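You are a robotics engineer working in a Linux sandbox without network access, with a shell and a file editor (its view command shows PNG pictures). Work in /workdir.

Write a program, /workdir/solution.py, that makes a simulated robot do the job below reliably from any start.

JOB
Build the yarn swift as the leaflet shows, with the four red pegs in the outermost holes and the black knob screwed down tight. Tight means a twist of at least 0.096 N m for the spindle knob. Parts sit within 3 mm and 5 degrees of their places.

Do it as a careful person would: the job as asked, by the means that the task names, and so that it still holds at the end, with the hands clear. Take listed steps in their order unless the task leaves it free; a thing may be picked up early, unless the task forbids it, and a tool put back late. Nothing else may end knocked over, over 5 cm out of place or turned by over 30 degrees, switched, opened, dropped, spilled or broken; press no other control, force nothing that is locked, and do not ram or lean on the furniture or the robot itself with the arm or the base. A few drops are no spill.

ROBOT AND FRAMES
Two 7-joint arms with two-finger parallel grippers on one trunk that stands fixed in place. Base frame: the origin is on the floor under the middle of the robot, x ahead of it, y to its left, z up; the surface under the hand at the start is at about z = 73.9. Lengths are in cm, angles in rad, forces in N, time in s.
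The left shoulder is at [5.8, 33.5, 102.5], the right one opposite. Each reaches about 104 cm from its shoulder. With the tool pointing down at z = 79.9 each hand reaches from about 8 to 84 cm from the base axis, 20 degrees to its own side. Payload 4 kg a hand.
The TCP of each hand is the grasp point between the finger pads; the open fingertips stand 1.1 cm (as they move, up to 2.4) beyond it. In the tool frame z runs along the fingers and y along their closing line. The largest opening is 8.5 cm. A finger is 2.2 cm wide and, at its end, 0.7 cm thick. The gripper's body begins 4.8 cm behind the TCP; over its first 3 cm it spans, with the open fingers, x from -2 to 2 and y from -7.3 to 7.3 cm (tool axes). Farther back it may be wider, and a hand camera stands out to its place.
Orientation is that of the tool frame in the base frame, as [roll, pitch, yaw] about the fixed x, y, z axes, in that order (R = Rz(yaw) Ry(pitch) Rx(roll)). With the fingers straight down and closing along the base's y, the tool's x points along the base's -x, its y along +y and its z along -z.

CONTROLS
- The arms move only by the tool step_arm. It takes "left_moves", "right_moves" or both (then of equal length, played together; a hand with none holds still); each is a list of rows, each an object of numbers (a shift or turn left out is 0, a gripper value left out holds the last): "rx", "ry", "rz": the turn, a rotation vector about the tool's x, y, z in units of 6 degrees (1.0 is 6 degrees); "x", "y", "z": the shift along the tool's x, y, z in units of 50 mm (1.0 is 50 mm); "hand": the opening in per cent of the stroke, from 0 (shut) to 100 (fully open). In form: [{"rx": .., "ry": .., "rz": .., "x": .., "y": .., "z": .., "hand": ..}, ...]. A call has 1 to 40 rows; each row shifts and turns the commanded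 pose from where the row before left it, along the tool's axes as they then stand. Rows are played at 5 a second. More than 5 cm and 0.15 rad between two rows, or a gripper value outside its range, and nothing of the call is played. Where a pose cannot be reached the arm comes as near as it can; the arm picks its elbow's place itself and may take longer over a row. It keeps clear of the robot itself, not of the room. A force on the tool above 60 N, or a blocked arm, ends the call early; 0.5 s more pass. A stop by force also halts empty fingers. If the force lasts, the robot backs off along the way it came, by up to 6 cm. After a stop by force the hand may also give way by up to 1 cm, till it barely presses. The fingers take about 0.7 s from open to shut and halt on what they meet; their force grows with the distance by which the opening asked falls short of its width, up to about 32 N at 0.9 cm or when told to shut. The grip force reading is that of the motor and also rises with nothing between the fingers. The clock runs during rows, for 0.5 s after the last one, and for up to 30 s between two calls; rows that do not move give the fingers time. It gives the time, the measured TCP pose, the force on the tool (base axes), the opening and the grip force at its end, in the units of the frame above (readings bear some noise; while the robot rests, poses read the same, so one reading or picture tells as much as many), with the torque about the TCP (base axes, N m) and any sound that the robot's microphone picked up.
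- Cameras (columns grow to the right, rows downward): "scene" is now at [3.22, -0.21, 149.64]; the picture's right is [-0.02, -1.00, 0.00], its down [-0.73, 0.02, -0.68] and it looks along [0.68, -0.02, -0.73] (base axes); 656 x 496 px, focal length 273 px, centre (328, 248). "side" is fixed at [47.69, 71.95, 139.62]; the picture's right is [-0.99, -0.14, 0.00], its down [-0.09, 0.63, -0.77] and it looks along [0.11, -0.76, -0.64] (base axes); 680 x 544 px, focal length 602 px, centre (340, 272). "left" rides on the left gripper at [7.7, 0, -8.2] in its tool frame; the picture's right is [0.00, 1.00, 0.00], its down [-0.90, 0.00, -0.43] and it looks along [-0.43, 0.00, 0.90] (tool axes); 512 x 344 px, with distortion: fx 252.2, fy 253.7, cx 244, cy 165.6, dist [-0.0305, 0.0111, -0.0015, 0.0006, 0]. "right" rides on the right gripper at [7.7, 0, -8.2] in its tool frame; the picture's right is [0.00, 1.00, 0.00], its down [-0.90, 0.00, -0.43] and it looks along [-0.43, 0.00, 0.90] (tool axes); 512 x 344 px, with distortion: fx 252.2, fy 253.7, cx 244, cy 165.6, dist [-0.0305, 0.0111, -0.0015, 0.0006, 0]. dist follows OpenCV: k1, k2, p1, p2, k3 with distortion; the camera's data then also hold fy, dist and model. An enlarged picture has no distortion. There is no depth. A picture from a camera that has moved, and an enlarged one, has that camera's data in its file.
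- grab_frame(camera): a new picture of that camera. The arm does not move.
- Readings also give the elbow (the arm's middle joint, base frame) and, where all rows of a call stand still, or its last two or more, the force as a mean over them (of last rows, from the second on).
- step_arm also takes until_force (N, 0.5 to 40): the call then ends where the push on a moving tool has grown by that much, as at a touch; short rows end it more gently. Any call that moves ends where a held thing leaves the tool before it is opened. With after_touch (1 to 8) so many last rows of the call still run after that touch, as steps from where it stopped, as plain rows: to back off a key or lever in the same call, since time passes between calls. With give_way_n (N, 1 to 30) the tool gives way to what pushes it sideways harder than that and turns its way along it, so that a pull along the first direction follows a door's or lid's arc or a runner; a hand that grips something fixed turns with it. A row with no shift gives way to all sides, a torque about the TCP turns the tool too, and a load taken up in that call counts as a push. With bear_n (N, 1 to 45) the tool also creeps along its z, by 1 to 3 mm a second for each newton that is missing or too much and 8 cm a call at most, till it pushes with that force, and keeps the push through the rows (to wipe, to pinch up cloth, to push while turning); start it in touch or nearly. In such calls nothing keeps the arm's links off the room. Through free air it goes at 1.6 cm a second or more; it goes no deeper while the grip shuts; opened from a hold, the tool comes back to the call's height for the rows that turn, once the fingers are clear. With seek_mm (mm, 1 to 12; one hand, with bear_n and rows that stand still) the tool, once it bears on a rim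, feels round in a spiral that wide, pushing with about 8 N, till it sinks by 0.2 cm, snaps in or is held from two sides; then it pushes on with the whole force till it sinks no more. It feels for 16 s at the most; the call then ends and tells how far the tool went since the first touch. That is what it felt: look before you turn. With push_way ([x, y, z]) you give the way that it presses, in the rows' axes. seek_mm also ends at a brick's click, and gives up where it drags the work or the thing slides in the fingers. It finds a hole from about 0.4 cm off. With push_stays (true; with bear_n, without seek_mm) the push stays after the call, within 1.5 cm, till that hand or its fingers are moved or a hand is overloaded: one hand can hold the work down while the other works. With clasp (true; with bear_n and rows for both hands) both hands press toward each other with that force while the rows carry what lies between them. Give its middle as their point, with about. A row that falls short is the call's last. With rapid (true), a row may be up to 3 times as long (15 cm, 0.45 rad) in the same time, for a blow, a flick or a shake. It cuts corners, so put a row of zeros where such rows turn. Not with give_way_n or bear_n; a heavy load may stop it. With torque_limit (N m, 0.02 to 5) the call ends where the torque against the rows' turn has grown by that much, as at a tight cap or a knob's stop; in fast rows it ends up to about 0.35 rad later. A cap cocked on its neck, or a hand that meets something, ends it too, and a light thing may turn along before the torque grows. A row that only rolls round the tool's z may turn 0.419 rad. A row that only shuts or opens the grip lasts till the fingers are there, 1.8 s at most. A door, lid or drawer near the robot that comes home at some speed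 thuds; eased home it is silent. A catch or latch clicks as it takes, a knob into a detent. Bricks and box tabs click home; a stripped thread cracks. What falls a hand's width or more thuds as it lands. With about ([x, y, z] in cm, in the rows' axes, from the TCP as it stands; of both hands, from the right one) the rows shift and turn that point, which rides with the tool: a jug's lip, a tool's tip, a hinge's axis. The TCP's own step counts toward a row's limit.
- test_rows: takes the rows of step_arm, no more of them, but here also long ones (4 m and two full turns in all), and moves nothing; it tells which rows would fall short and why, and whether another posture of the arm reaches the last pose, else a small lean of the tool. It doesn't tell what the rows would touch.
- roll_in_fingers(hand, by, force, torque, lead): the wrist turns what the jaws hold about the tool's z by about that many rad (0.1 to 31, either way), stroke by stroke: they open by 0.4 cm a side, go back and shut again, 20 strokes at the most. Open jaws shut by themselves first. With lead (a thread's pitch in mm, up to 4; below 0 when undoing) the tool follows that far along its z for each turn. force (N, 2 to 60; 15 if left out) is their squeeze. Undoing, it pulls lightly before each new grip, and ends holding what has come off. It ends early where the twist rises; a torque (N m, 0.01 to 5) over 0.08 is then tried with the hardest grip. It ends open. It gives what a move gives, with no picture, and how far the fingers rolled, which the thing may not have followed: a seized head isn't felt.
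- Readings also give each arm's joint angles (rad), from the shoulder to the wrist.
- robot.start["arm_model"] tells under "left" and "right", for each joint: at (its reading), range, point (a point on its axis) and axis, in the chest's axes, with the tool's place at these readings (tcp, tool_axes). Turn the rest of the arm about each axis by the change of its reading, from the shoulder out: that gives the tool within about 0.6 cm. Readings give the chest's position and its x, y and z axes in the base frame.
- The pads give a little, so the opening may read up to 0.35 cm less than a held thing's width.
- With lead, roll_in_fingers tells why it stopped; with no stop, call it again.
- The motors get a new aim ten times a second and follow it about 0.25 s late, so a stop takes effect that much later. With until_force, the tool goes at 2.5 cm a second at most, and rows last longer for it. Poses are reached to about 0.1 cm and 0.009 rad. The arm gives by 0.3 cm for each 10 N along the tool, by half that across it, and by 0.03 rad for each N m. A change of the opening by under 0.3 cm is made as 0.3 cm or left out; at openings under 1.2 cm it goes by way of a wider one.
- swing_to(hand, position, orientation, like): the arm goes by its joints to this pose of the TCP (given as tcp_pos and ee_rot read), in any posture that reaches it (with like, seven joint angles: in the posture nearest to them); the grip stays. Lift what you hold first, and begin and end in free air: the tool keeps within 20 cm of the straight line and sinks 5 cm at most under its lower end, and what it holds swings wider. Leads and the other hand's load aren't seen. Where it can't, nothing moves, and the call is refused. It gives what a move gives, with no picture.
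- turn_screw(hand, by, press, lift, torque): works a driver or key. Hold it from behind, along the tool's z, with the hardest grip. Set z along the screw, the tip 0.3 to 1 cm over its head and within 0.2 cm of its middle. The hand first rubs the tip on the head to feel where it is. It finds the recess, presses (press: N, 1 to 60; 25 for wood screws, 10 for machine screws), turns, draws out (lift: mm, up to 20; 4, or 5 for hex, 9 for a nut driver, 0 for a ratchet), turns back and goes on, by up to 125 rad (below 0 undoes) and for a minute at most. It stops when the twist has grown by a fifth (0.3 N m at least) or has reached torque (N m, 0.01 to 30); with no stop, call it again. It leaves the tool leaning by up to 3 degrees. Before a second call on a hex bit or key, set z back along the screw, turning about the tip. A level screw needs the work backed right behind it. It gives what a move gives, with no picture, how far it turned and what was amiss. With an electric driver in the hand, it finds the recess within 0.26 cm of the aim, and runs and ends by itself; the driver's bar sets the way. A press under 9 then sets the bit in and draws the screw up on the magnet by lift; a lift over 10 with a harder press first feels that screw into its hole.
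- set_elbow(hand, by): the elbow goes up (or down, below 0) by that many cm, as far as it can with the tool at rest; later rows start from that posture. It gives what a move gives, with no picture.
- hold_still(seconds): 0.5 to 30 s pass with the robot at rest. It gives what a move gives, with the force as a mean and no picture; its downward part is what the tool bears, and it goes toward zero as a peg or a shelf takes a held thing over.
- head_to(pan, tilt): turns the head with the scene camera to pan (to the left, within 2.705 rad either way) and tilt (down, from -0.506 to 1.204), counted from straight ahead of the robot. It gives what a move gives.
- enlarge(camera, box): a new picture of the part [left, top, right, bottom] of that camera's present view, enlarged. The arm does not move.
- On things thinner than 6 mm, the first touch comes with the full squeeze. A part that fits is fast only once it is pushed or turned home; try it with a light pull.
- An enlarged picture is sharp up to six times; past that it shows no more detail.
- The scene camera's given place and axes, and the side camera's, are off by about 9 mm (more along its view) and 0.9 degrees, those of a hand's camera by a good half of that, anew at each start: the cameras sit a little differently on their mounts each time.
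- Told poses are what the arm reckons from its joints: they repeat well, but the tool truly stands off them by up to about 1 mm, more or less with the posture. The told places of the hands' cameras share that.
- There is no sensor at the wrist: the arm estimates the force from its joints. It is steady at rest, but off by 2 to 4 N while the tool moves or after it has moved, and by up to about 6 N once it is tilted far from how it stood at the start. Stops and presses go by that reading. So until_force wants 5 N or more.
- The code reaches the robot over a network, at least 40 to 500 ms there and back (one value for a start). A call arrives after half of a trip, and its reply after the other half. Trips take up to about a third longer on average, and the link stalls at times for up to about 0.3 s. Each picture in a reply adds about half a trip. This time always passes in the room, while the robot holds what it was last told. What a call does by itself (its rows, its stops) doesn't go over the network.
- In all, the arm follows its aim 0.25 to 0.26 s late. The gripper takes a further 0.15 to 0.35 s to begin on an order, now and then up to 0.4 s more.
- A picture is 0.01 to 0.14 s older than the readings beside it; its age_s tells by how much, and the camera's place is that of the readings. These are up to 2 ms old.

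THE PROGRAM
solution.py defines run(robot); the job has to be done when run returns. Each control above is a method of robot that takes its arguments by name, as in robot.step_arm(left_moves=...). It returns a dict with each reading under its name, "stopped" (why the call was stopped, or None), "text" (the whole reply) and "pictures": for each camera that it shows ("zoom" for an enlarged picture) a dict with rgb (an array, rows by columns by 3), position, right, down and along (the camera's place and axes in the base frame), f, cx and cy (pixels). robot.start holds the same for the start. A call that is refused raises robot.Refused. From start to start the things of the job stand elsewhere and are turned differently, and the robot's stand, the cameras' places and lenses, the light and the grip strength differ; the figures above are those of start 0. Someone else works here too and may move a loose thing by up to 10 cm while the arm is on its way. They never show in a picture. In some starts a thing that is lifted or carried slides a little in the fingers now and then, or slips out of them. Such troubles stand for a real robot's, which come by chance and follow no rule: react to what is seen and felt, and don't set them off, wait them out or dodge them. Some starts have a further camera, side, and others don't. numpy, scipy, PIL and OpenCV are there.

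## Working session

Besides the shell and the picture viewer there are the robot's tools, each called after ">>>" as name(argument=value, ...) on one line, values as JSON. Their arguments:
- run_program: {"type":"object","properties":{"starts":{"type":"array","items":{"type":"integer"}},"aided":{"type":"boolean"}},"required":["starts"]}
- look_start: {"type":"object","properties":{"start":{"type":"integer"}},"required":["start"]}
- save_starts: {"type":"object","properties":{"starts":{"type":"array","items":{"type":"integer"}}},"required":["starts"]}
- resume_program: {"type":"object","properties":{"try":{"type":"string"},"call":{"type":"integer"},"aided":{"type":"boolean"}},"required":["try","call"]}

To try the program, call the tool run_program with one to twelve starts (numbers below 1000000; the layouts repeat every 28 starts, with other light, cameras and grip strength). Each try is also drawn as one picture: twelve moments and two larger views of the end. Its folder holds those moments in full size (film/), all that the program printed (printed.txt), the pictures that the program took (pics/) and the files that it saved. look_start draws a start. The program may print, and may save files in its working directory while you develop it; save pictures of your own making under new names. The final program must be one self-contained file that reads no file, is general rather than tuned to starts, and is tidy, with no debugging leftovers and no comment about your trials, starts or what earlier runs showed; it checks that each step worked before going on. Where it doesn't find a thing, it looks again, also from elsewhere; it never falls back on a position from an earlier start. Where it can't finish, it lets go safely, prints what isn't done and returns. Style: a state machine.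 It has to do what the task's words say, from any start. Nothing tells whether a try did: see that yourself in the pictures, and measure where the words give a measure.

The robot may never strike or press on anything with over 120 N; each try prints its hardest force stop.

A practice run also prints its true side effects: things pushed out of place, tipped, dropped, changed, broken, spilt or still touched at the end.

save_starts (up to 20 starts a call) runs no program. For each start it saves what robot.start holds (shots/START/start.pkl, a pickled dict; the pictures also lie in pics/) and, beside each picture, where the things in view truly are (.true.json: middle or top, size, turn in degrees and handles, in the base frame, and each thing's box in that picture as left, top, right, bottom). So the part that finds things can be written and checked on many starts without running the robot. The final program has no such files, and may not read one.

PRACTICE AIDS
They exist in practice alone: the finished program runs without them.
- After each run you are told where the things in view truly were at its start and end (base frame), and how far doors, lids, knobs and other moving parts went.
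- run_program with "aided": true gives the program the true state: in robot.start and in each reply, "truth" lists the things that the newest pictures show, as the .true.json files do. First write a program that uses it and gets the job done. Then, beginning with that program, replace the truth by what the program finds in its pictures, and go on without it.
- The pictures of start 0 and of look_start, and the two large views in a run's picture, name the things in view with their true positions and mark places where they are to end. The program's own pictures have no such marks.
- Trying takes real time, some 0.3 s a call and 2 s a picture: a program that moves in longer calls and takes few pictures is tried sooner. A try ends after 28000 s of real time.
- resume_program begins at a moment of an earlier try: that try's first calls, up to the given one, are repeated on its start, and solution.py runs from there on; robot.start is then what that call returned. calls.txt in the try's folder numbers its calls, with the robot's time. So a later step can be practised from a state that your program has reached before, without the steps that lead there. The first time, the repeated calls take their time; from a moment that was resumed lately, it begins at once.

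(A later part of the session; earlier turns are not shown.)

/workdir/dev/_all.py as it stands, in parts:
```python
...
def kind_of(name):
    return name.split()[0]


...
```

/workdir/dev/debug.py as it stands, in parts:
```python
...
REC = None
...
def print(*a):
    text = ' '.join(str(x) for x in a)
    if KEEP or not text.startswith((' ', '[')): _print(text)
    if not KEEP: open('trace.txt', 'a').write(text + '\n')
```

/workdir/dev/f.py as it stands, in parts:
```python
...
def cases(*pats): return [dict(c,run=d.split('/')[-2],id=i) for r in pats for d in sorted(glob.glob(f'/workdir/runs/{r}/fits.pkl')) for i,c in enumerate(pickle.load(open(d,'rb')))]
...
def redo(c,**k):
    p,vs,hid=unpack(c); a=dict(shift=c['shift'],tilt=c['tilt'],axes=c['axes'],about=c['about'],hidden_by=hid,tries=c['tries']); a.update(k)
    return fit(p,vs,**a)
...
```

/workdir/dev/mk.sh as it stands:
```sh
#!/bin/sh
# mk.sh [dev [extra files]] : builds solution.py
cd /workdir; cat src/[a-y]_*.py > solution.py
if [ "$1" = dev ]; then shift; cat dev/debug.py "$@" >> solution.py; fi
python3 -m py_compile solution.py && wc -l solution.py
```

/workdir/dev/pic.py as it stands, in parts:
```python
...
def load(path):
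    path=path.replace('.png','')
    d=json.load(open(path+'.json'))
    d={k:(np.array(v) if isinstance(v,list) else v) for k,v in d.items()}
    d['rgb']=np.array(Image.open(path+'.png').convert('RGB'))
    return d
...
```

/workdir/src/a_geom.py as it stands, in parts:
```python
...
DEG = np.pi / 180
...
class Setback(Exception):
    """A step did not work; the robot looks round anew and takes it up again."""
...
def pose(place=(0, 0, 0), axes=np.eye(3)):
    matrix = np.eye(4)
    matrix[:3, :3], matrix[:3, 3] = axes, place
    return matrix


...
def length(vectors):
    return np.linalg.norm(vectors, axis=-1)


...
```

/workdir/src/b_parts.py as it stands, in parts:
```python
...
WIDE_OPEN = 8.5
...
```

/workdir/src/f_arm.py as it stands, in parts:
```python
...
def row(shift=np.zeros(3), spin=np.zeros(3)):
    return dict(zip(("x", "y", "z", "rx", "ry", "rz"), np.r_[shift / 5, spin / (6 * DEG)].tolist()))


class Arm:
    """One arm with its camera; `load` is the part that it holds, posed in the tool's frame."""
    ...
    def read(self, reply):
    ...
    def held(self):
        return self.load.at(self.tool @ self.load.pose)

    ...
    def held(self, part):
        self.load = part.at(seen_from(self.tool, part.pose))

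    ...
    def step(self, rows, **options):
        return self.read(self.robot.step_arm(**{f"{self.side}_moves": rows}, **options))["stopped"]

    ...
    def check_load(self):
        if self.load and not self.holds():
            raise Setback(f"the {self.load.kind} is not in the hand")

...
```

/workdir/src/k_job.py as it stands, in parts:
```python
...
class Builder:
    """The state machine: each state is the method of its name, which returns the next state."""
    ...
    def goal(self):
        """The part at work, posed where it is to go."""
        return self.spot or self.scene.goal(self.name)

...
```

```bash
cd /workdir && dev/mk.sh dev && cat dev/debug.py && cat dev/p1.py && timeout 400 python3 dev/p1.py 2>&1 | tail -40
```

```text
2058 solution.py


# ================================================================ DEV ONLY
import pickle, time, sys
np.set_printoptions(precision=2, suppress=True, linewidth=200)
class Rec:
    def __init__(s, robot):
        s.r, s.start, s.Refused, s.log, s.truth, s.t = robot, robot.start, robot.Refused, [], robot.start.get('truth', []), 0
        s.keep('start', {}, robot.start)
    def keep(s, name, kw, reply):
        q = dict(reply)
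        q['pictures'] = {} if KEEP or name not in ('start', 'enlarge') else {k: {**{a: b for a, b in p.items() if a != 'rgb'}, 'png': cv2.imencode('.png', p['rgb'])[1]} for k, p in reply.get('pictures', {}).items()}
        s.log.append((name, kw, q))
    def __getattr__(s, name):
        def call(**kw):
            try: reply = getattr(s.r, name)(**kw)
            except s.Refused as x:
                s.log.append((name, kw, {'refused': str(x), 'text': ''})); raise
            s.keep(name, kw, reply); s.t = reply.get('time_s', s.t)
            if reply.get('pictures'): s.truth = reply.get('truth', [])
            n = len(s.log) - 1
            if name == 'test_rows':
                if 'every row' not in reply['text']: print(f'   [{n}] test_rows:', reply['text'][:130].replace('\n', ' / '))
            elif reply.get('stopped') or 'heard' in reply.get('text', '') or name in ('roll_in_fingers', 'swing_to'):
                side = 'left' if 'left_moves' in kw or kw.get('hand') == 'left' else 'right'
                print(f'   [{n}] {name} t={s.t}', (reply.get('stopped') or '')[:90], [l for l in reply['text'].split('\n') if l.startswith(('heard', 'fingers rolled'))], reply.get(side + '_tcp_pos'), reply.get(side + '_wrist_force'), reply.get(side + '_width'))
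            return reply
        return call
REC = None
FITS = []
LASTQ = []
_fit = fit
_vi, _fi = View.__init__, Fingers.__init__
def _v(s, p, c): _vi(s, p, c); s.n = len(REC.log) - 1
def _f(s, t, o): _fi(s, t, o); s.args = (t, float(o))
View.__init__, Fingers.__init__ = _v, _f
def fit(part, views, shift, tilt=(0, 0, 0), axes=np.eye(3), about=None, hidden_by=(), tries=3):
    args = (shift, tilt, axes, about, hidden_by, tries)
    r = _fit(part, views, *args)
    who = sys._getframe(1).f_code.co_name
    if who == 'settle': who = sys._getframe(2).f_code.co_name
    ts = [t for t in REC.truth if part.kind in t['name']]
    out, e = '', 0
    if ts:
        t = min(ts, key=lambda t: length(r.middle - t['centre'])); e = length(r.middle - t["centre"])
        out = f'err {r.middle - t["centre"]} tilt {np.degrees(np.arccos(min(1, r.axis[2]))):.1f}/{t["tilt"]}'
        if isinstance(r, Bar): out += f' dyaw {np.degrees(nearest(r.heading - t["yaw"] * DEG, 0, np.pi)):.1f}'
    P = lambda p: (p.kind, p.pose.copy(), p.scale) if isinstance(p, Part) else ('fingers', *p.args)
    FITS.append(dict(n=len(REC.log) - 1, who=who, part=P(part), res=P(r), q=r.quality, shift=shift, tilt=tilt, axes=axes, about=about, hid=[P(h) for h in hidden_by], tries=tries, truth=REC.truth,
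                     views=[(v.n, v.told.copy(), v.camera.name, v.camera.error.copy(), [P(h) for h in v.hidden_by]) for v in views]))
    LASTQ.append(r.quality)
    quiet = (who in ('identify', 'fit_whole_bar') and r.quality < 0.55) or (who in ('confirm', 'follow', 'calibrate_arm', 'fit_whole_bar') and r.quality > 0.75 and (e < 0.6 or who != 'confirm'))
    if not quiet:
        print(f'   [{len(REC.log) - 1}] #{len(FITS) - 1} {who} {views[0].camera.name[0]} {part.kind} q{r.quality:.2f} moved {r.middle - part.middle} {out}')
    return r
KEEP = False
STATES = []
def traced(cls, name):
    f = getattr(cls, name)
    def g(self, *a):
        if name.upper() in State.__members__:
            print(f'[{len(REC.log) - 1}] t={REC.t} {name.upper()} {self.name} {self.arm.side}' + (f' spot {self.spot.place} axis {self.spot.axis}' if self.spot else ''))
            if self.calibrated and name not in ('insert', 'seat') and not KEEP:
                STATES.append((len(REC.log) - 1, name, plain(dict(scene=self.scene, name=self.name, spot=self.spot, arm=self.arms.index(self.arm), head=self.head.error, arms=[(a.camera.error, a.load, a.mount) for a in self.arms]))))
        r = f(self, *a)
        if name == 'best_grasp': print(f'   grasp {r[0].side} {r[1].place} h{np.degrees(r[1].heading - r[0].inward(r[1].place)):.0f} l{np.degrees(r[1].lean):.0f}')
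        if name == 'best_placing': print(f'   placing {r.place} h{np.degrees(r.heading - self.arm.inward(r.place)):.0f} l{np.degrees(r.lean):.0f}')
        if name == 'post_watcher': d = r.mouth - r.camera.told[:3, 3]; print(f'   watcher {length(d):.0f} cm, {np.degrees(nearest(bearing(d) - self.arm.stance.heading - np.pi / 2, 0, np.pi)):.0f} deg')
        if name == 'follow':
            h = self.arm.stance.heading
            print(f'   [{len(REC.log) - 1}] #{len(FITS) - 1} way {(self.aside + UP * self.entered) @ turn(UP * h)} tcpz {self.arm.tool[2, 3]:.2f} pressed {self.pressed:.2f} tip {np.degrees(self.arm.held.axis @ turn(UP * h))[:2].round(1)} q{np.array(LASTQ[-1 - isinstance(self.base, Bar):])}')
        if name == 'calibrate_arm': print(f'   => q{r.quality:.2f} scale {r.scale:.3f} err {a[0].camera.error[:3, 3]} {np.degrees(turn_vector(a[0].camera.error[:3, :3]))}', [(round(t['size'][0] / 42, 3), r.middle - t['centre']) for t in REC.truth if r.kind in t['name']])
        if name == 'height_of': print(f'   => height over seat {r:.2f}')
        return r
    setattr(cls, name, g)
def plain(x):
    if isinstance(x, Part): return ('#part', x.kind, x.pose.tolist(), float(x.scale))
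    if isinstance(x, (Scene, Tray)): return ('#obj', type(x).__name__, plain(x.__dict__))
    if isinstance(x, np.ndarray): return ('#arr', x.tolist())
    if isinstance(x, np.generic): return x.item()
    if isinstance(x, dict): return {k: plain(v) for k, v in x.items()}
    return [plain(v) for v in x] if isinstance(x, (list, tuple)) else x
def unplain(x):
    if isinstance(x, tuple):
        if x[0] == '#part': return new_part(x[1], np.array(x[2]), x[3])
        if x[0] == '#arr': return np.array(x[1])
        o = object.__new__(globals()[x[1]])
        if x[1] == 'Scene': o.__init__(None)
        o.__dict__.update(unplain(x[2])); return o
    if isinstance(x, dict): return {k: unplain(v) for k, v in x.items()}
    return [unplain(v) for v in x] if isinstance(x, list) else x
for _n in [s.name.lower() for s in State if s.name != 'END'] + ['best_grasp', 'best_placing', 'post_watcher', 'calibrate_arm']: traced(Builder, _n)
traced(Watcher, 'follow'); traced(Watcher, 'height_of')
RESUME = None
def run(robot):
    global REC, B
    if RESUME:
        robot.start.setdefault('pictures', {}).update({k: {**p, 'rgb': np.zeros(p['shape'], np.uint8)} for k, p in RESUME[2].items()})
    REC = Rec(robot)
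    try:
        B = Builder(REC)
        if RESUME:
            d = unplain(RESUME[1]); B.scene, B.name, B.spot, B.arm, B.head.error, B.calibrated = d['scene'], d['name'], d['spot'], B.arms[d['arm']], d['head'], True
            for a, (a.camera.error, a.load, a.mount) in zip(B.arms, d['arms']): a.read(robot.start)
            B.head.look()
            B.calibrate = lambda: State[RESUME[0].upper()]
        if 'prelude' in globals(): prelude(B)
        B.run()
    except Exception:
        import traceback; print(traceback.format_exc())
    finally:
        if not KEEP:
            pickle.dump(STATES, open('states.pkl', 'wb')); pickle.dump(FITS, open('fits.pkl', 'wb'))
            for i in range(0, len(REC.log), 150): pickle.dump(REC.log[i:i + 150], open(f'log{i // 150:02d}.pkl', 'wb'))
_print = print
def print(*a):
    text = ' '.join(str(x) for x in a)
    if KEEP or not text.startswith((' ', '[')): _print(text)
    if not KEEP: open('trace.txt', 'a').write(text + '\n')
"""planner dry run on the true layouts"""
exec(open('/workdir/dev/h.py').read())
class Fake:
    Refused=KeyError
    def test_rows(s,**k): return {'text':'every row is in reach'}
    def __init__(s,n): s.start=pickle.load(open(f'/workdir/shots/{n}/start.pkl','rb'))
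def world(n):
    B=Builder(Fake(n)); e=shot_truth(n); s=tscale([e]); B.calibrated=True
    T=Tray.__new__(Tray); S=B.scene=Scene(T,s)
    for k in('foot','collar','pale','dark','knob'): S.loose[k]=tpart(tr(e,k)[0],k,s)
    for i,t in enumerate(tr(e,'peg')): S.loose[f'peg {i+1}']=tpart(t,'peg',s)
    f=tr(e,'foot')[0]; T.heading=(f['yaw']+90)*DEG; T.centre=S.loose['foot'].place-6*level(T.heading); T.half=np.array([14.85,40.1])*s
    S.stands=[new_part('stand',p.pose,s) for p in S.loose.values() if p.kind=='peg']
    for a in B.arms: a.stance=a.rest
    return B
def uv(B,p): return ((p-B.scene.tray.centre)@turn(UP*B.scene.tray.heading))[:2].round(0).astype(int).tolist()
def dry(B,tag,upto=None):
    t0=time.time(); out=[]; S=B.scene
    for _ in range(14):
        st=B.choose()
        if st is State.TIGHTEN: S.tight=True; out.append('screw %.0f'%min(a.span(S.loose['foot'].place) for a in B.arms)); continue
        if st is not State.FETCH or (upto and B.name.startswith(upto)): break
        c,arm,g,p=B.route().transfers(S.loose[B.name],B.goal())[0]
        w=''
        if not B.spot:
            seat=SEATS[B.name]; m=seat.mouth(S.part(seat.base)); L=lookouts(B.arms[arm is B.arms[0]],m,p.heading,S.tray,S.things(B.name))
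            w=' W%.0f/%.0f/%d'%(nearest(L[0].heading-p.heading-np.pi/2,0,np.pi)/DEG,length((L[0].place-m)[:2]),len(L)) if L else ' WNONE'
        out.append('%s%s %s%.0f/%.0f c%.1f'%(B.name.replace(' ',''),uv(B,B.spot.place) if B.spot else '',arm.side[0],g.lean/DEG,p.lean/DEG,c)+w)
        if B.spot: S.loose[B.name]=B.goal()
        else: S.forget(B.name); S.seated.append(B.name)
    if tag is not None: print(tag,' | '.join(out),'%.1fs'%(time.time()-t0))
if __name__=='__main__' and sys.argv[0].endswith('p1.py'):
  for n in [int(x) for x in sys.argv[1:]] or range(20):
    try: dry(world(n),n)
    except Setback as x: print(n,'FAIL',x)
0 foot[-1, 12] l-8/-8 c1.1 | collar r-8/-8 c3.2 W0/26/35 | pale l-8/-8 c3.9 W-15/40/32 | dark l0/0 c3.4 W-5/26/32 | knob r-8/-8 c1.1 W-10/26/35 | screw 59 | peg1 l-15/-15 c1.1 W-30/26/15 | peg2 l-15/-15 c1.0 W30/26/47 | peg3 l-15/-15 c1.1 W10/26/27 | peg4 l-15/-15 c0.8 W0/26/29 2.6s
1 foot[0, 15] r0/0 c0.9 | collar r0/0 c2.5 W0/26/34 | pale l0/0 c2.0 W-5/26/30 | dark r0/0 c4.3 W-25/47/33 | knob r-8/-8 c1.1 W0/26/34 | screw 64 | peg1 r-22/-22 c1.3 W-20/26/23 | peg2 l-15/-15 c0.8 W-10/26/26 | peg4 l-22/-22 c1.4 W10/33/13 | peg3 l-15/-15 c1.0 W20/26/47 2.3s
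2 foot[-2, 15] r0/0 c0.9 | collar r0/0 c2.4 W-10/26/36 | pale r-8/-8 c3.3 W-5/26/36 | dark r0/0 c4.5 W-25/40/34 | knob r0/0 c0.8 W-10/26/36 | screw 62 | peg1 r-15/-15 c0.9 W-20/26/27 | peg2 l-15/-15 c0.9 W-10/26/30 | peg4 l-22/-22 c1.4 W10/40/15 | peg3 l-15/-15 c1.0 W30/33/49 2.9s
3 collar r0/0 c2.5 W0/26/33 | pale l0/0 c2.1 W30/33/31 | dark r0/0 c3.4 W-10/26/30 | knob r0/0 c0.8 W0/26/33 | screw 65 | peg1 l-22/-22 c1.3 W-30/26/12 | peg2 l-15/-15 c0.9 W20/33/44 | peg3 l-34/-34 c3.0 W0/26/25 | peg4 l-15/-15 c0.9 W10/26/30 2.3s
4 foot[-2, 12] r0/0 c0.9 | collar r0/0 c2.5 W-10/26/40 | pale l0/0 c1.6 W-15/40/40 | dark r0/0 c3.6 W-5/26/37 | knob r0/0 c0.8 W-10/26/40 | screw 59 | peg1 l-15/-15 c1.1 W20/26/22 | peg2 r-15/-15 c1.0 W30/26/53 | peg3 l-15/-15 c1.1 W0/26/34 | peg4 l-15/-15 c1.0 W0/26/35 3.1s
5 foot[-1, 12] r0/0 c1.0 | collar r0/0 c2.3 W-10/26/37 | pale l0/0 c1.9 W-15/40/35 | dark r0/0 c3.8 W-5/26/34 | knob r0/0 c0.8 W-10/26/37 | screw 59 | peg1 l-15/-15 c1.1 W20/33/15 | peg2 l-15/-15 c1.0 W30/26/51 | peg3 l-15/-15 c1.0 W10/26/31 | peg4 l-15/-15 c0.8 W0/26/33 2.8s
6 collar l-8/-8 c3.1 W20/26/31 | pale l0/0 c2.2 W35/26/31 | dark l0/0 c3.7 W-25/26/31 | knob l-15/-15 c1.9 W20/26/31 | screw 57 | peg1 l-15/-15 c1.1 W-40/33/13 | peg2 l-15/-15 c0.9 W20/33/43 | peg3 l-15/-15 c1.2 W0/26/23 | peg4 l-15/-15 c0.7 W10/26/35 2.4s
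7 collar r0/0 c2.5 W0/26/32 | pale l0/0 c1.9 W25/33/30 | dark r0/0 c3.2 W-15/26/29 | knob r0/0 c0.8 W-10/26/32 | screw 67 | peg1 l-22/-22 c1.4 W-30/26/12 | peg2 l-15/-15 c1.0 W20/26/43 | peg3 l-34/-34 c3.2 W0/26/23 | peg4 l-15/-15 c1.0 W10/26/33 2.2s
8 collar r0/0 c2.6 W0/26/34 | pale l0/0 c1.6 W20/33/34 | dark r0/0 c3.4 W-20/33/27 | knob r0/0 c0.8 W0/26/34 | screw 63 | peg1 l-15/-15 c1.2 W20/26/19 | peg2 l-15/-15 c1.1 W20/26/47 | peg3 r-28/-28 c2.2 W-20/33/19 | peg4 l-15/-15 c1.1 W10/26/36 2.5s
9 foot[-1, 12] l-8/-8 c1.0 | collar r-28/-28 c6.9 W0/26/33 | pale l0/0 c2.3 W-25/40/20 | dark l0/0 c3.5 W-25/33/21 | knob l-22/-22 c3.2 W20/33/20 | screw 61 | peg1 l-15/-15 c1.2 W-30/47/8 | peg2 l-15/-15 c0.9 W0/26/38 | peg3 l-15/-15 c1.2 W10/26/18 | peg4 l-15/-15 c0.7 W-10/33/23 2.2s
10 foot[-2, 12] r-8/-8 c1.3 | collar r-8/-8 c2.9 W-10/26/34 | pale l0/0 c2.0 W-15/40/30 | dark r0/0 c3.4 W-5/26/33 | knob r-8/-8 c1.1 W-10/26/34 | screw 63 | peg1 l-22/-22 c1.6 W20/26/15 | peg2 l-15/-15 c1.1 W20/26/45 | peg3 l-22/-22 c1.6 W10/26/26 | peg4 l-15/-15 c0.9 W0/26/27 2.3s
11 collar r0/0 c2.6 W0/26/32 | pale l0/0 c1.6 W15/33/32 | dark r0/0 c3.5 W-15/33/27 | knob r0/0 c0.8 W-10/26/32 | screw 66 | peg1 l-15/-15 c1.1 W20/26/16 | peg2 l-15/-15 c1.1 W20/26/44 | peg3 r-34/-34 c3.1 W-20/33/15 | peg4 l-15/-15 c1.0 W0/33/35 2.5s
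12 foot[-2, 12] l-8/-8 c1.0 | collar r-34/-34 c8.8 W0/26/32 | pale l0/0 c2.1 W-30/40/20 | dark l-8/-8 c4.0 W-40/26/20 | knob l-22/-22 c3.2 W20/33/20 | screw 62 | peg1 l-22/-22 c1.5 W-50/47/8 | peg2 l-15/-15 c0.9 W0/26/39 | peg3 l-22/-22 c1.4 W0/26/16 | peg4 l-15/-15 c0.7 W-10/33/23 2.0s
13 foot[-2, 12] l-8/-8 c1.0 | collar l-28/-28 c6.8 W40/26/19 | pale l0/0 c2.1 W-25/47/19 | dark l0/0 c3.7 W-45/26/19 | knob l-28/-28 c4.8 W30/26/19 | screw 59 | peg1 l-15/-15 c1.2 W10/47/6 | peg2 l-15/-15 c0.8 W0/26/38 | peg3 l-15/-15 c1.0 W10/26/15 | peg4 l-15/-15 c0.6 W-10/40/18 2.2s
14 collar r-8/-8 c3.2 W0/26/34 | pale l0/0 c1.8 W30/26/29 | dark r0/0 c3.5 W-10/26/28 | knob r-8/-8 c1.1 W0/26/34 | screw 64 | peg1 l-15/-15 c1.1 W20/26/15 | peg2 l-15/-15 c1.0 W10/26/45 | peg3 l-28/-28 c2.1 W-0/26/22 | peg4 l-15/-15 c0.8 W0/33/31 2.4s
15 collar r-28/-28 c6.9 W0/26/28 | pale l0/0 c1.9 W25/26/22 | dark l0/0 c3.7 W-55/26/22 | knob l-28/-28 c4.7 W20/26/22 | screw 66 | peg1 l-15/-15 c1.2 W10/40/9 | peg2 l-15/-15 c1.0 W10/26/34 | peg3 l-34/-34 c3.2 W10/26/11 | peg4 l-15/-15 c0.8 W-10/33/26 2.1s
16 collar r-15/-15 c4.0 W0/26/33 | pale l0/0 c1.8 W25/26/28 | dark l0/0 c4.0 W-45/26/28 | knob l-15/-15 c1.9 W10/26/28 | screw 59 | peg1 l-15/-15 c1.1 W10/40/12 | peg2 l-15/-15 c0.8 W10/26/40 | peg3 l-22/-22 c1.4 W0/26/18 | peg4 l-15/-15 c0.7 W-10/33/34 2.4s
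17 collar l-15/-15 c3.9 W10/26/21 | pale l0/0 c1.9 W25/26/21 | dark l0/0 c3.6 W-55/26/21 | knob l-28/-28 c4.7 W20/26/21 | screw 65 | peg1 l-15/-15 c1.2 W10/40/10 | peg2 l-15/-15 c1.0 W10/26/35 | peg3 l-28/-28 c2.2 W-10/26/11 | peg4 l-15/-15 c0.8 W0/33/27 2.1s
18 collar l-22/-22 c5.2 W10/26/21 | pale l0/0 c1.8 W25/26/21 | dark l0/0 c3.7 W-55/26/21 | knob r-28/-28 c4.8 W-0/26/28 | screw 67 | peg1 l-15/-15 c1.1 W10/40/9 | peg2 l-15/-15 c0.9 W10/26/34 | peg3 l-34/-34 c3.2 W10/26/13 | peg4 l-15/-15 c0.8 W-10/33/26 2.0s
19 foot[-1, 12] l-8/-8 c1.1 | collar r-22/-22 c4.8 W0/26/35 | pale l0/0 c1.9 W-20/47/28 | dark l0/0 c3.6 W-30/26/28 | knob l-8/-8 c1.2 W30/26/28 | screw 58 | peg1 l-15/-15 c1.2 W10/33/12 | peg2 l-15/-15 c0.9 W20/26/45 | peg3 l-15/-15 c1.1 W10/26/22 | peg4 l-15/-15 c0.7 W0/33/29 2.4s
```

```bash
cd /workdir && cat dev/f.py dev/ed.py dev/tt.py dev/st.py; ls runs | tail -14; df -h . | tail -1; du -sh runs
```

```text
"""f.py RUN ids...: draws the recorded fits (a trailing r: refit with the present source). exec me for cases()/redo()."""
exec(open('/workdir/dev/h.py').read()); np.set_printoptions(precision=2)
import functools
@functools.lru_cache(3)
def chunk(run_,k): return pickle.load(open(f'/workdir/runs/{run_}/log{k:02d}.pkl','rb'))
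def entry(run_,n): return chunk(run_,n//150)[n%150]
def thing(p): return Fingers(*p[1:]) if p[0]=='fingers' else new_part(*p)
def cases(*pats): return [dict(c,run=d.split('/')[-2],id=i) for r in pats for d in sorted(glob.glob(f'/workdir/runs/{r}/fits.pkl')) for i,c in enumerate(pickle.load(open(d,'rb')))]
def unpack(c):
    vs=[]
    for n,told,name,err,fing in c['views']:
        pic=entry(c['run'],n)[2]['pictures']['zoom']
        vs.append(View({**pic,'rgb':cv2.imdecode(pic['png'],1)},types.SimpleNamespace(name=name,error=err,hidden_by=[thing(a) for a in fing]))); vs[-1].told=told
    return thing(c['part']),vs,[thing(h) for h in c['hid']]
def redo(c,**k):
    p,vs,hid=unpack(c); a=dict(shift=c['shift'],tilt=c['tilt'],axes=c['axes'],about=c['about'],hidden_by=hid,tries=c['tries']); a.update(k)
    return fit(p,vs,**a)
def show(cs,again=False,cols=3,W=640,last=False,**k):
    ims=[];lb=[]
    for c in cs:
        p,vs,hid=unpack(c); r=redo(c,**k) if again else thing(c['res'])
        for v in vs[-1:] if last else vs: ims.append(draw(v,[r],hid,k=2 if W>700 else 1)); lb.append(f"{c['run']} #{c['id']} [{c['n']}] {c['who']} {r.kind} q{r.quality or c['q']:.2f}")
    mont(ims,min(cols,len(ims)),W=W,labels=lb)
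if sys.argv[0].endswith('/f.py'):
    C=cases(sys.argv[1]); show([C[int(x)] for x in sys.argv[2:] if x.isdigit()],'r' in sys.argv,last='l' in sys.argv)
def sub(p,a,b,n=1):
    p=p if '/' in p else __import__('glob').glob(f'/workdir/src/{p}_*.py')[0]
    s=open(p).read(); assert s.count(a)>=1 and (n==0 or s.count(a)==n),(p,s.count(a),a); open(p,'w').write(s.replace(a,b))
def cut(p,a,b,new=''):
    p=p if '/' in p else __import__('glob').glob(f'/workdir/src/{p}_*.py')[0]; s=open(p).read(); i=s.index(a); j=s.index(b,i); open(p,'w').write(s[:i]+new+s[j:])
"""tt.py RUN FROM TO [names]: tcp, force and truth per call"""
import sys,pickle,glob,numpy as np
L=[e for f in sorted(glob.glob(f'/workdir/runs/{sys.argv[1]}/log*.pkl')) for e in pickle.load(open(f,'rb'))]
names=sys.argv[4:] or ['peg','arm']
last=None
for i in range(int(sys.argv[2]),min(len(L),int(sys.argv[3])+1)):
    n,kw,q=L[i]
    side='left' if 'left_moves' in kw or 'left' in (kw.get('hand'),kw.get('camera')) else 'right'
    if n=='test_rows': continue
    print(i,n,side[0],q.get('time_s'),q.get(side+'_tcp_pos'),q.get(side+'_wrist_force'),q.get(side+'_width'),(q.get('stopped') or '')[:60],list(q.get('pictures',{})),[l for l in q['text'].split('\n') if 'heard' in l])
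    T=[(t['name'],t['centre'],t['yaw'],t['tilt']) for t in q.get('truth',[]) if any(k in t['name'] for k in names)]
    if T and T!=last:
        for t in T: print('       ',*t)
        last=T
"""exec me: state(run, call) -> Builder with the recorded state and a robot that can do nothing"""
exec(open('/workdir/dev/h.py').read()); np.set_printoptions(precision=2,suppress=True,linewidth=200)
_d=open('/workdir/dev/debug.py').read(); exec(_d[_d.index('def unplain'):_d.index('for _n in')])
class Dummy:
    Refused=KeyError
    start=pickle.load(open('/workdir/shots/0/start.pkl','rb'))
    def test_rows(s,**k): return {'text':'every row is in reach'}
def builder():
    B=Builder(Dummy()); B.calibrated=True
    for a in B.arms: a.stance=a.rest; a.camera.told=a.rest.tool@a.mount
    return B
def states(run_): return pickle.load(open(f'/workdir/runs/{run_}/states.pkl','rb'))
def state(s):
    B=builder(); d=unplain(s[2]); B.scene,B.name,B.spot,B.arm=d['scene'],d['name'],d['spot'],B.arms[d['arm']]
    return B
025_start47
025_start8
026_start0
026_start1
026_start11
026_start12
026_start15
026_start30
026_start33
026_start38
026_start46
026_start7
026_start8
026_start9
/dev/vda        252G   15G   68G  18% /
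13G	runs
```

```bash
cd /workdir && for f in $(grep -l "left the tool" runs/*/trace.txt runs/*/printed.txt 2>/dev/null); do echo "== $f"; grep -n -B60 "left the tool" $f | grep -E "grasp |left the tool|LINE_UP|SET_DOWN|placing" | tail -5 | cut -c1-220; done 2>/dev/null | head -120
```

```text
== runs/023_start12/trace.txt
373-   placing [82.95 34.21 85.18] h-1 l-55
407-   grasp right [78.77 -4.65 77.91] h-5 l-22
409-[941] t=1622.4 SET_DOWN peg 4 right spot [64.48 -2.64 75.96] axis [-0.15  0.99  0.  ]
410-   placing [63.95  0.79 77.97] h68 l-22
411:   [944] step_arm t=1629.1 stopped in row 9 (right hand): the held thing left the tool; the commanded pose is now the [] [68.15, -0.78, 79.12] [1.3, -2.2, 3.3] 0.0
== runs/023_start7/trace.txt
256-   grasp left [72.97 25.01 79.85] h27 l-22
258-   grasp left [72.67 24.94 79.83] h17 l-22
260-[583] t=920.5 LINE_UP peg 3 left
261-   placing [80.44  7.99 84.21] h19 l-22
262:   [587] step_arm t=928.2 stopped in row 5 (left hand): the held thing left the tool; the commanded pose is now the  [] [74.93, 14.72, 85.72] [-0.4, 0.5, -1.4] 0.0
== runs/024_start15/trace.txt
24-   placing [69.73 17.98 79.6 ] h1 l-28
49-   grasp left [48.24 35.91 77.24] h-81 l0
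51-[130] t=177.4 LINE_UP pale left
52-   placing [67.7  20.57 80.98] h-24 l-0
53:   [133] step_arm t=183.2 stopped in row 4 (left hand): the held thing left the tool; the commanded pose is now the  [] [48.24, 35.98, 86.45] [-2.0, 0.0, 0.4] 0.0
== runs/025_start33/trace.txt
25-   placing [58.82  7.09 80.05] h-7 l0
30-   grasp right [ 55.89 -27.87  77.16] h-26 l0
32-[100] t=142.1 LINE_UP collar right
33-   placing [58.81  7.12 79.54] h3 l-0
34:   [104] step_arm t=150.4 stopped in row 8 (right hand): the held thing left the tool; the commanded pose is now the [] [57.4, -9.78, 85.55] [0.5, 1.1, 0.4] 1.63
== runs/025_start38/trace.txt
26-   placing [64.31  8.89 79.88] h-36 l-8
31-   grasp right [ 65.88 -39.1   77.23] h-14 l-8
33-[102] t=159.8 LINE_UP collar right
34-   placing [64.16  8.74 79.49] h4 l-8
35:   [106] step_arm t=170.1 stopped in row 15 (right hand): the held thing left the tool; the commanded pose is now th [] [64.59, -4.34, 85.15] [-0.9, 0.3, 0.5] 0.0
== runs/026_start33/trace.txt
84-   placing [57.42 10.14 81.37] h-41 l0
109-   grasp right [ 50.22 -26.71  77.32] h75 l0
112-[251] t=310.6 LINE_UP dark right
113-   placing [55.81  5.72 81.28] h-13 l-0
114:   [254] step_arm t=316.2 stopped in row 4 (right hand): the held thing left the tool; the commanded pose is now the [] [50.12, -26.72, 86.51] [0.3, 0.6, -0.2] 0.0
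== runs/026_start38/trace.txt
53-   grasp right [ 65.93 -39.13  77.18] h-14 l-8
61-   grasp right [ 60.56 -38.84  77.18] h-14 l-8
63-[130] t=198.5 LINE_UP collar right
64-   placing [63.87  8.72 79.32] h4 l-8
65:   [134] step_arm t=208.0 stopped in row 11 (right hand): the held thing left the tool; the commanded pose is now th [] [62.26, -13.79, 85.07] [-0.8, -1.5, 1.4] 0.0
== runs/026_start7/trace.txt
295-   grasp left [73.06 25.04 79.77] h17 l-15
297-   grasp left [72.73 25.02 79.77] h7 l-15
299-[667] t=1016.1 LINE_UP peg 4 left
300-   placing [56.55 14.82 83.99] h20 l-15
301:   [671] step_arm t=1024.5 stopped in row 8 (left hand): the held thing left the tool; the commanded pose is now the  [] [57.09, 16.83, 87.53] [-0.1, -0.4, 0.5] 0.0
== runs/010_start12/printed.txt
1:go [52.64 26.57 89.7 ] stopped in row 4 (left hand): the held thing left the tool; the commanded pose is now the measured one 62.2
6:grip 0 f 61.7 stopped in row 1 (right hand): the held thing left the tool; the commanded pose is now the measured one 157.9
== runs/010_start13/printed.txt
1:go [52.31 39.23 89.  ] stopped in row 4 (left hand): the held thing left the tool; the commanded pose is now the measured one 40.2
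7:go [67.69 -3.73 80.  ] stopped in row 2 (right hand): the held thing left the tool; the commanded pose is now the measured one 102.5
== runs/012_start3/printed.txt
4:go [67.2 33.6 81.5] stopped in row 3 (left hand): the held thing left the tool; the commanded pose is now the measured one 178.0
== runs/013_start3/printed.txt
5:go [ 54.19 -41.47  86.7 ] stopped in row 4 (right hand): the held thing left the tool; the commanded pose is now the measured one 71.4
== runs/013_start8/printed.txt
4:go [ 60.3 -35.8  86.7] stopped in row 3 (right hand): the held thing left the tool; the commanded pose is now the measured one 71.8
```

```bash
cd /workdir && cat > /tmp/q.py <<'E'
import sys; sys.argv=['x']
exec(open('/workdir/dev/f.py').read())
C=cases('026_start30','026_start12','026_start15')
for c in C:
    if c['who']=='sighting' and c['part'][0]=='dark':
        r=redo(c,tilt=np.array([0.3,2.5,1])*DEG)
        t=[t for t in c['truth'] if 'dark' in t['name']]
        print(c['run'],c['id'],'q %.2f -> %.2f'%(c['q'],r.quality),'tip %.1f'%np.degrees(np.arcsin(r.pose[2,0])),t[0]['tilt'] if t else None)
E
timeout 500 python3 /tmp/q.py
```

```text
026_start30 157 q 0.99 -> 0.99 tip -0.3 0
026_start30 200 q 0.97 -> 0.97 tip 3.4 4
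026_start30 318 q 0.92 -> 0.92 tip -3.4 4
026_start30 437 q 0.96 -> 0.96 tip 0.5 1
026_start30 494 q 0.99 -> 0.99 tip 0.1 0
026_start30 506 q 0.97 -> 0.95 tip 0.2 0
026_start30 516 q 0.94 -> 0.94 tip -0.0 0
026_start30 524 q 0.94 -> 0.95 tip 0.1 0
026_start30 531 q 0.79 -> 0.92 tip 0.0 0
026_start30 586 q 0.81 -> 0.92 tip 0.0 0
026_start30 640 q 0.83 -> 0.91 tip 0.1 0
026_start30 686 q 0.80 -> 0.91 tip 0.1 0
026_start30 749 q 0.81 -> 0.92 tip 0.1 0
026_start30 796 q 0.81 -> 0.91 tip 0.0 0
026_start30 848 q 0.93 -> 0.94 tip -4.2 4
026_start30 928 q 0.86 -> 0.85 tip -0.2 0
026_start12 157 q 0.86 -> 0.86 tip 0.1 0
026_start12 209 q 0.87 -> 0.87 tip 4.4 4
026_start12 266 q 0.78 -> 0.78 tip 0.2 0
026_start12 314 q 0.85 -> 0.85 tip 0.2 0
026_start12 360 q 0.85 -> 0.84 tip 0.2 0
026_start15 146 q 0.97 -> 0.97 tip 0.2 0
026_start15 191 q 0.97 -> 0.95 tip 4.2 4
026_start15 252 q 0.98 -> 0.97 tip 0.3 0
026_start15 297 q 0.97 -> 0.96 tip 0.3 0
026_start15 344 q 0.97 -> 0.97 tip 0.3 0
```

```bash
cd /workdir && cat > dev/x_drop.py <<'E'

# ---- DEV: fault injection, to practise the recovery from a lost load
DROP_P = dict(foot=0.6, collar=0.4, pale=0.45, dark=0.45, knob=0.4, peg=0.2)
DROP = dict(left=None, done=set())
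def prelude(B):
    global RNG
    RNG = np.random.default_rng(int(B.robot.start['pictures']['scene']['rgb'].astype(int).sum()) + globals().get('SEED', 0))
_fetch = Builder.fetch
def _fetch2(self):
    DROP['left'] = None
    r = _fetch(self)
    if self.name not in DROP['done'] and RNG.random() < DROP_P[kind_of(self.name)]:
        DROP['left'] = RNG.uniform(2, (2 if self.name == 'foot' else 8) + length((self.goal().place - self.arm.held.place)[:2]))
    DROP['done'].add(self.name)
    return r
Builder.fetch = _fetch2
_pw = Builder.post_watcher
def _pw2(self):
    DROP['left'] = None
    return _pw(self)
Builder.post_watcher = _pw2
_play = Arm.play
def _play2(self, rows, touch=None):
    if self.load and DROP['left'] is not None and not touch:
        for k, r in enumerate(rows):
            DROP['left'] -= 5 * length([r['x'], r['y'], r['z']])
            if DROP['left'] < 0 and k < 38:
                DROP['left'] = None
                rows = [dict(r) for r in rows[:k + 1]]
                rows[max(0, k - 1)]['hand'] = float(100 * (self.opening + 0.8) / WIDE_OPEN)
                self.step(rows + [row()] * 2); self.step([{'hand': 0}])
                print(f'INJECTED DROP {self.load.kind} at {self.stance.place} call {len(REC.log) - 1}')
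                self.check_load()
                raise Setback('still held after the injected drop')
    return _play(self, rows, touch)
Arm.play = _play2
E
dev/mk.sh dev dev/x_drop.py && rm -rf dev/src_027 && cp -r src dev/src_027
```

```text
2094 solution.py
```

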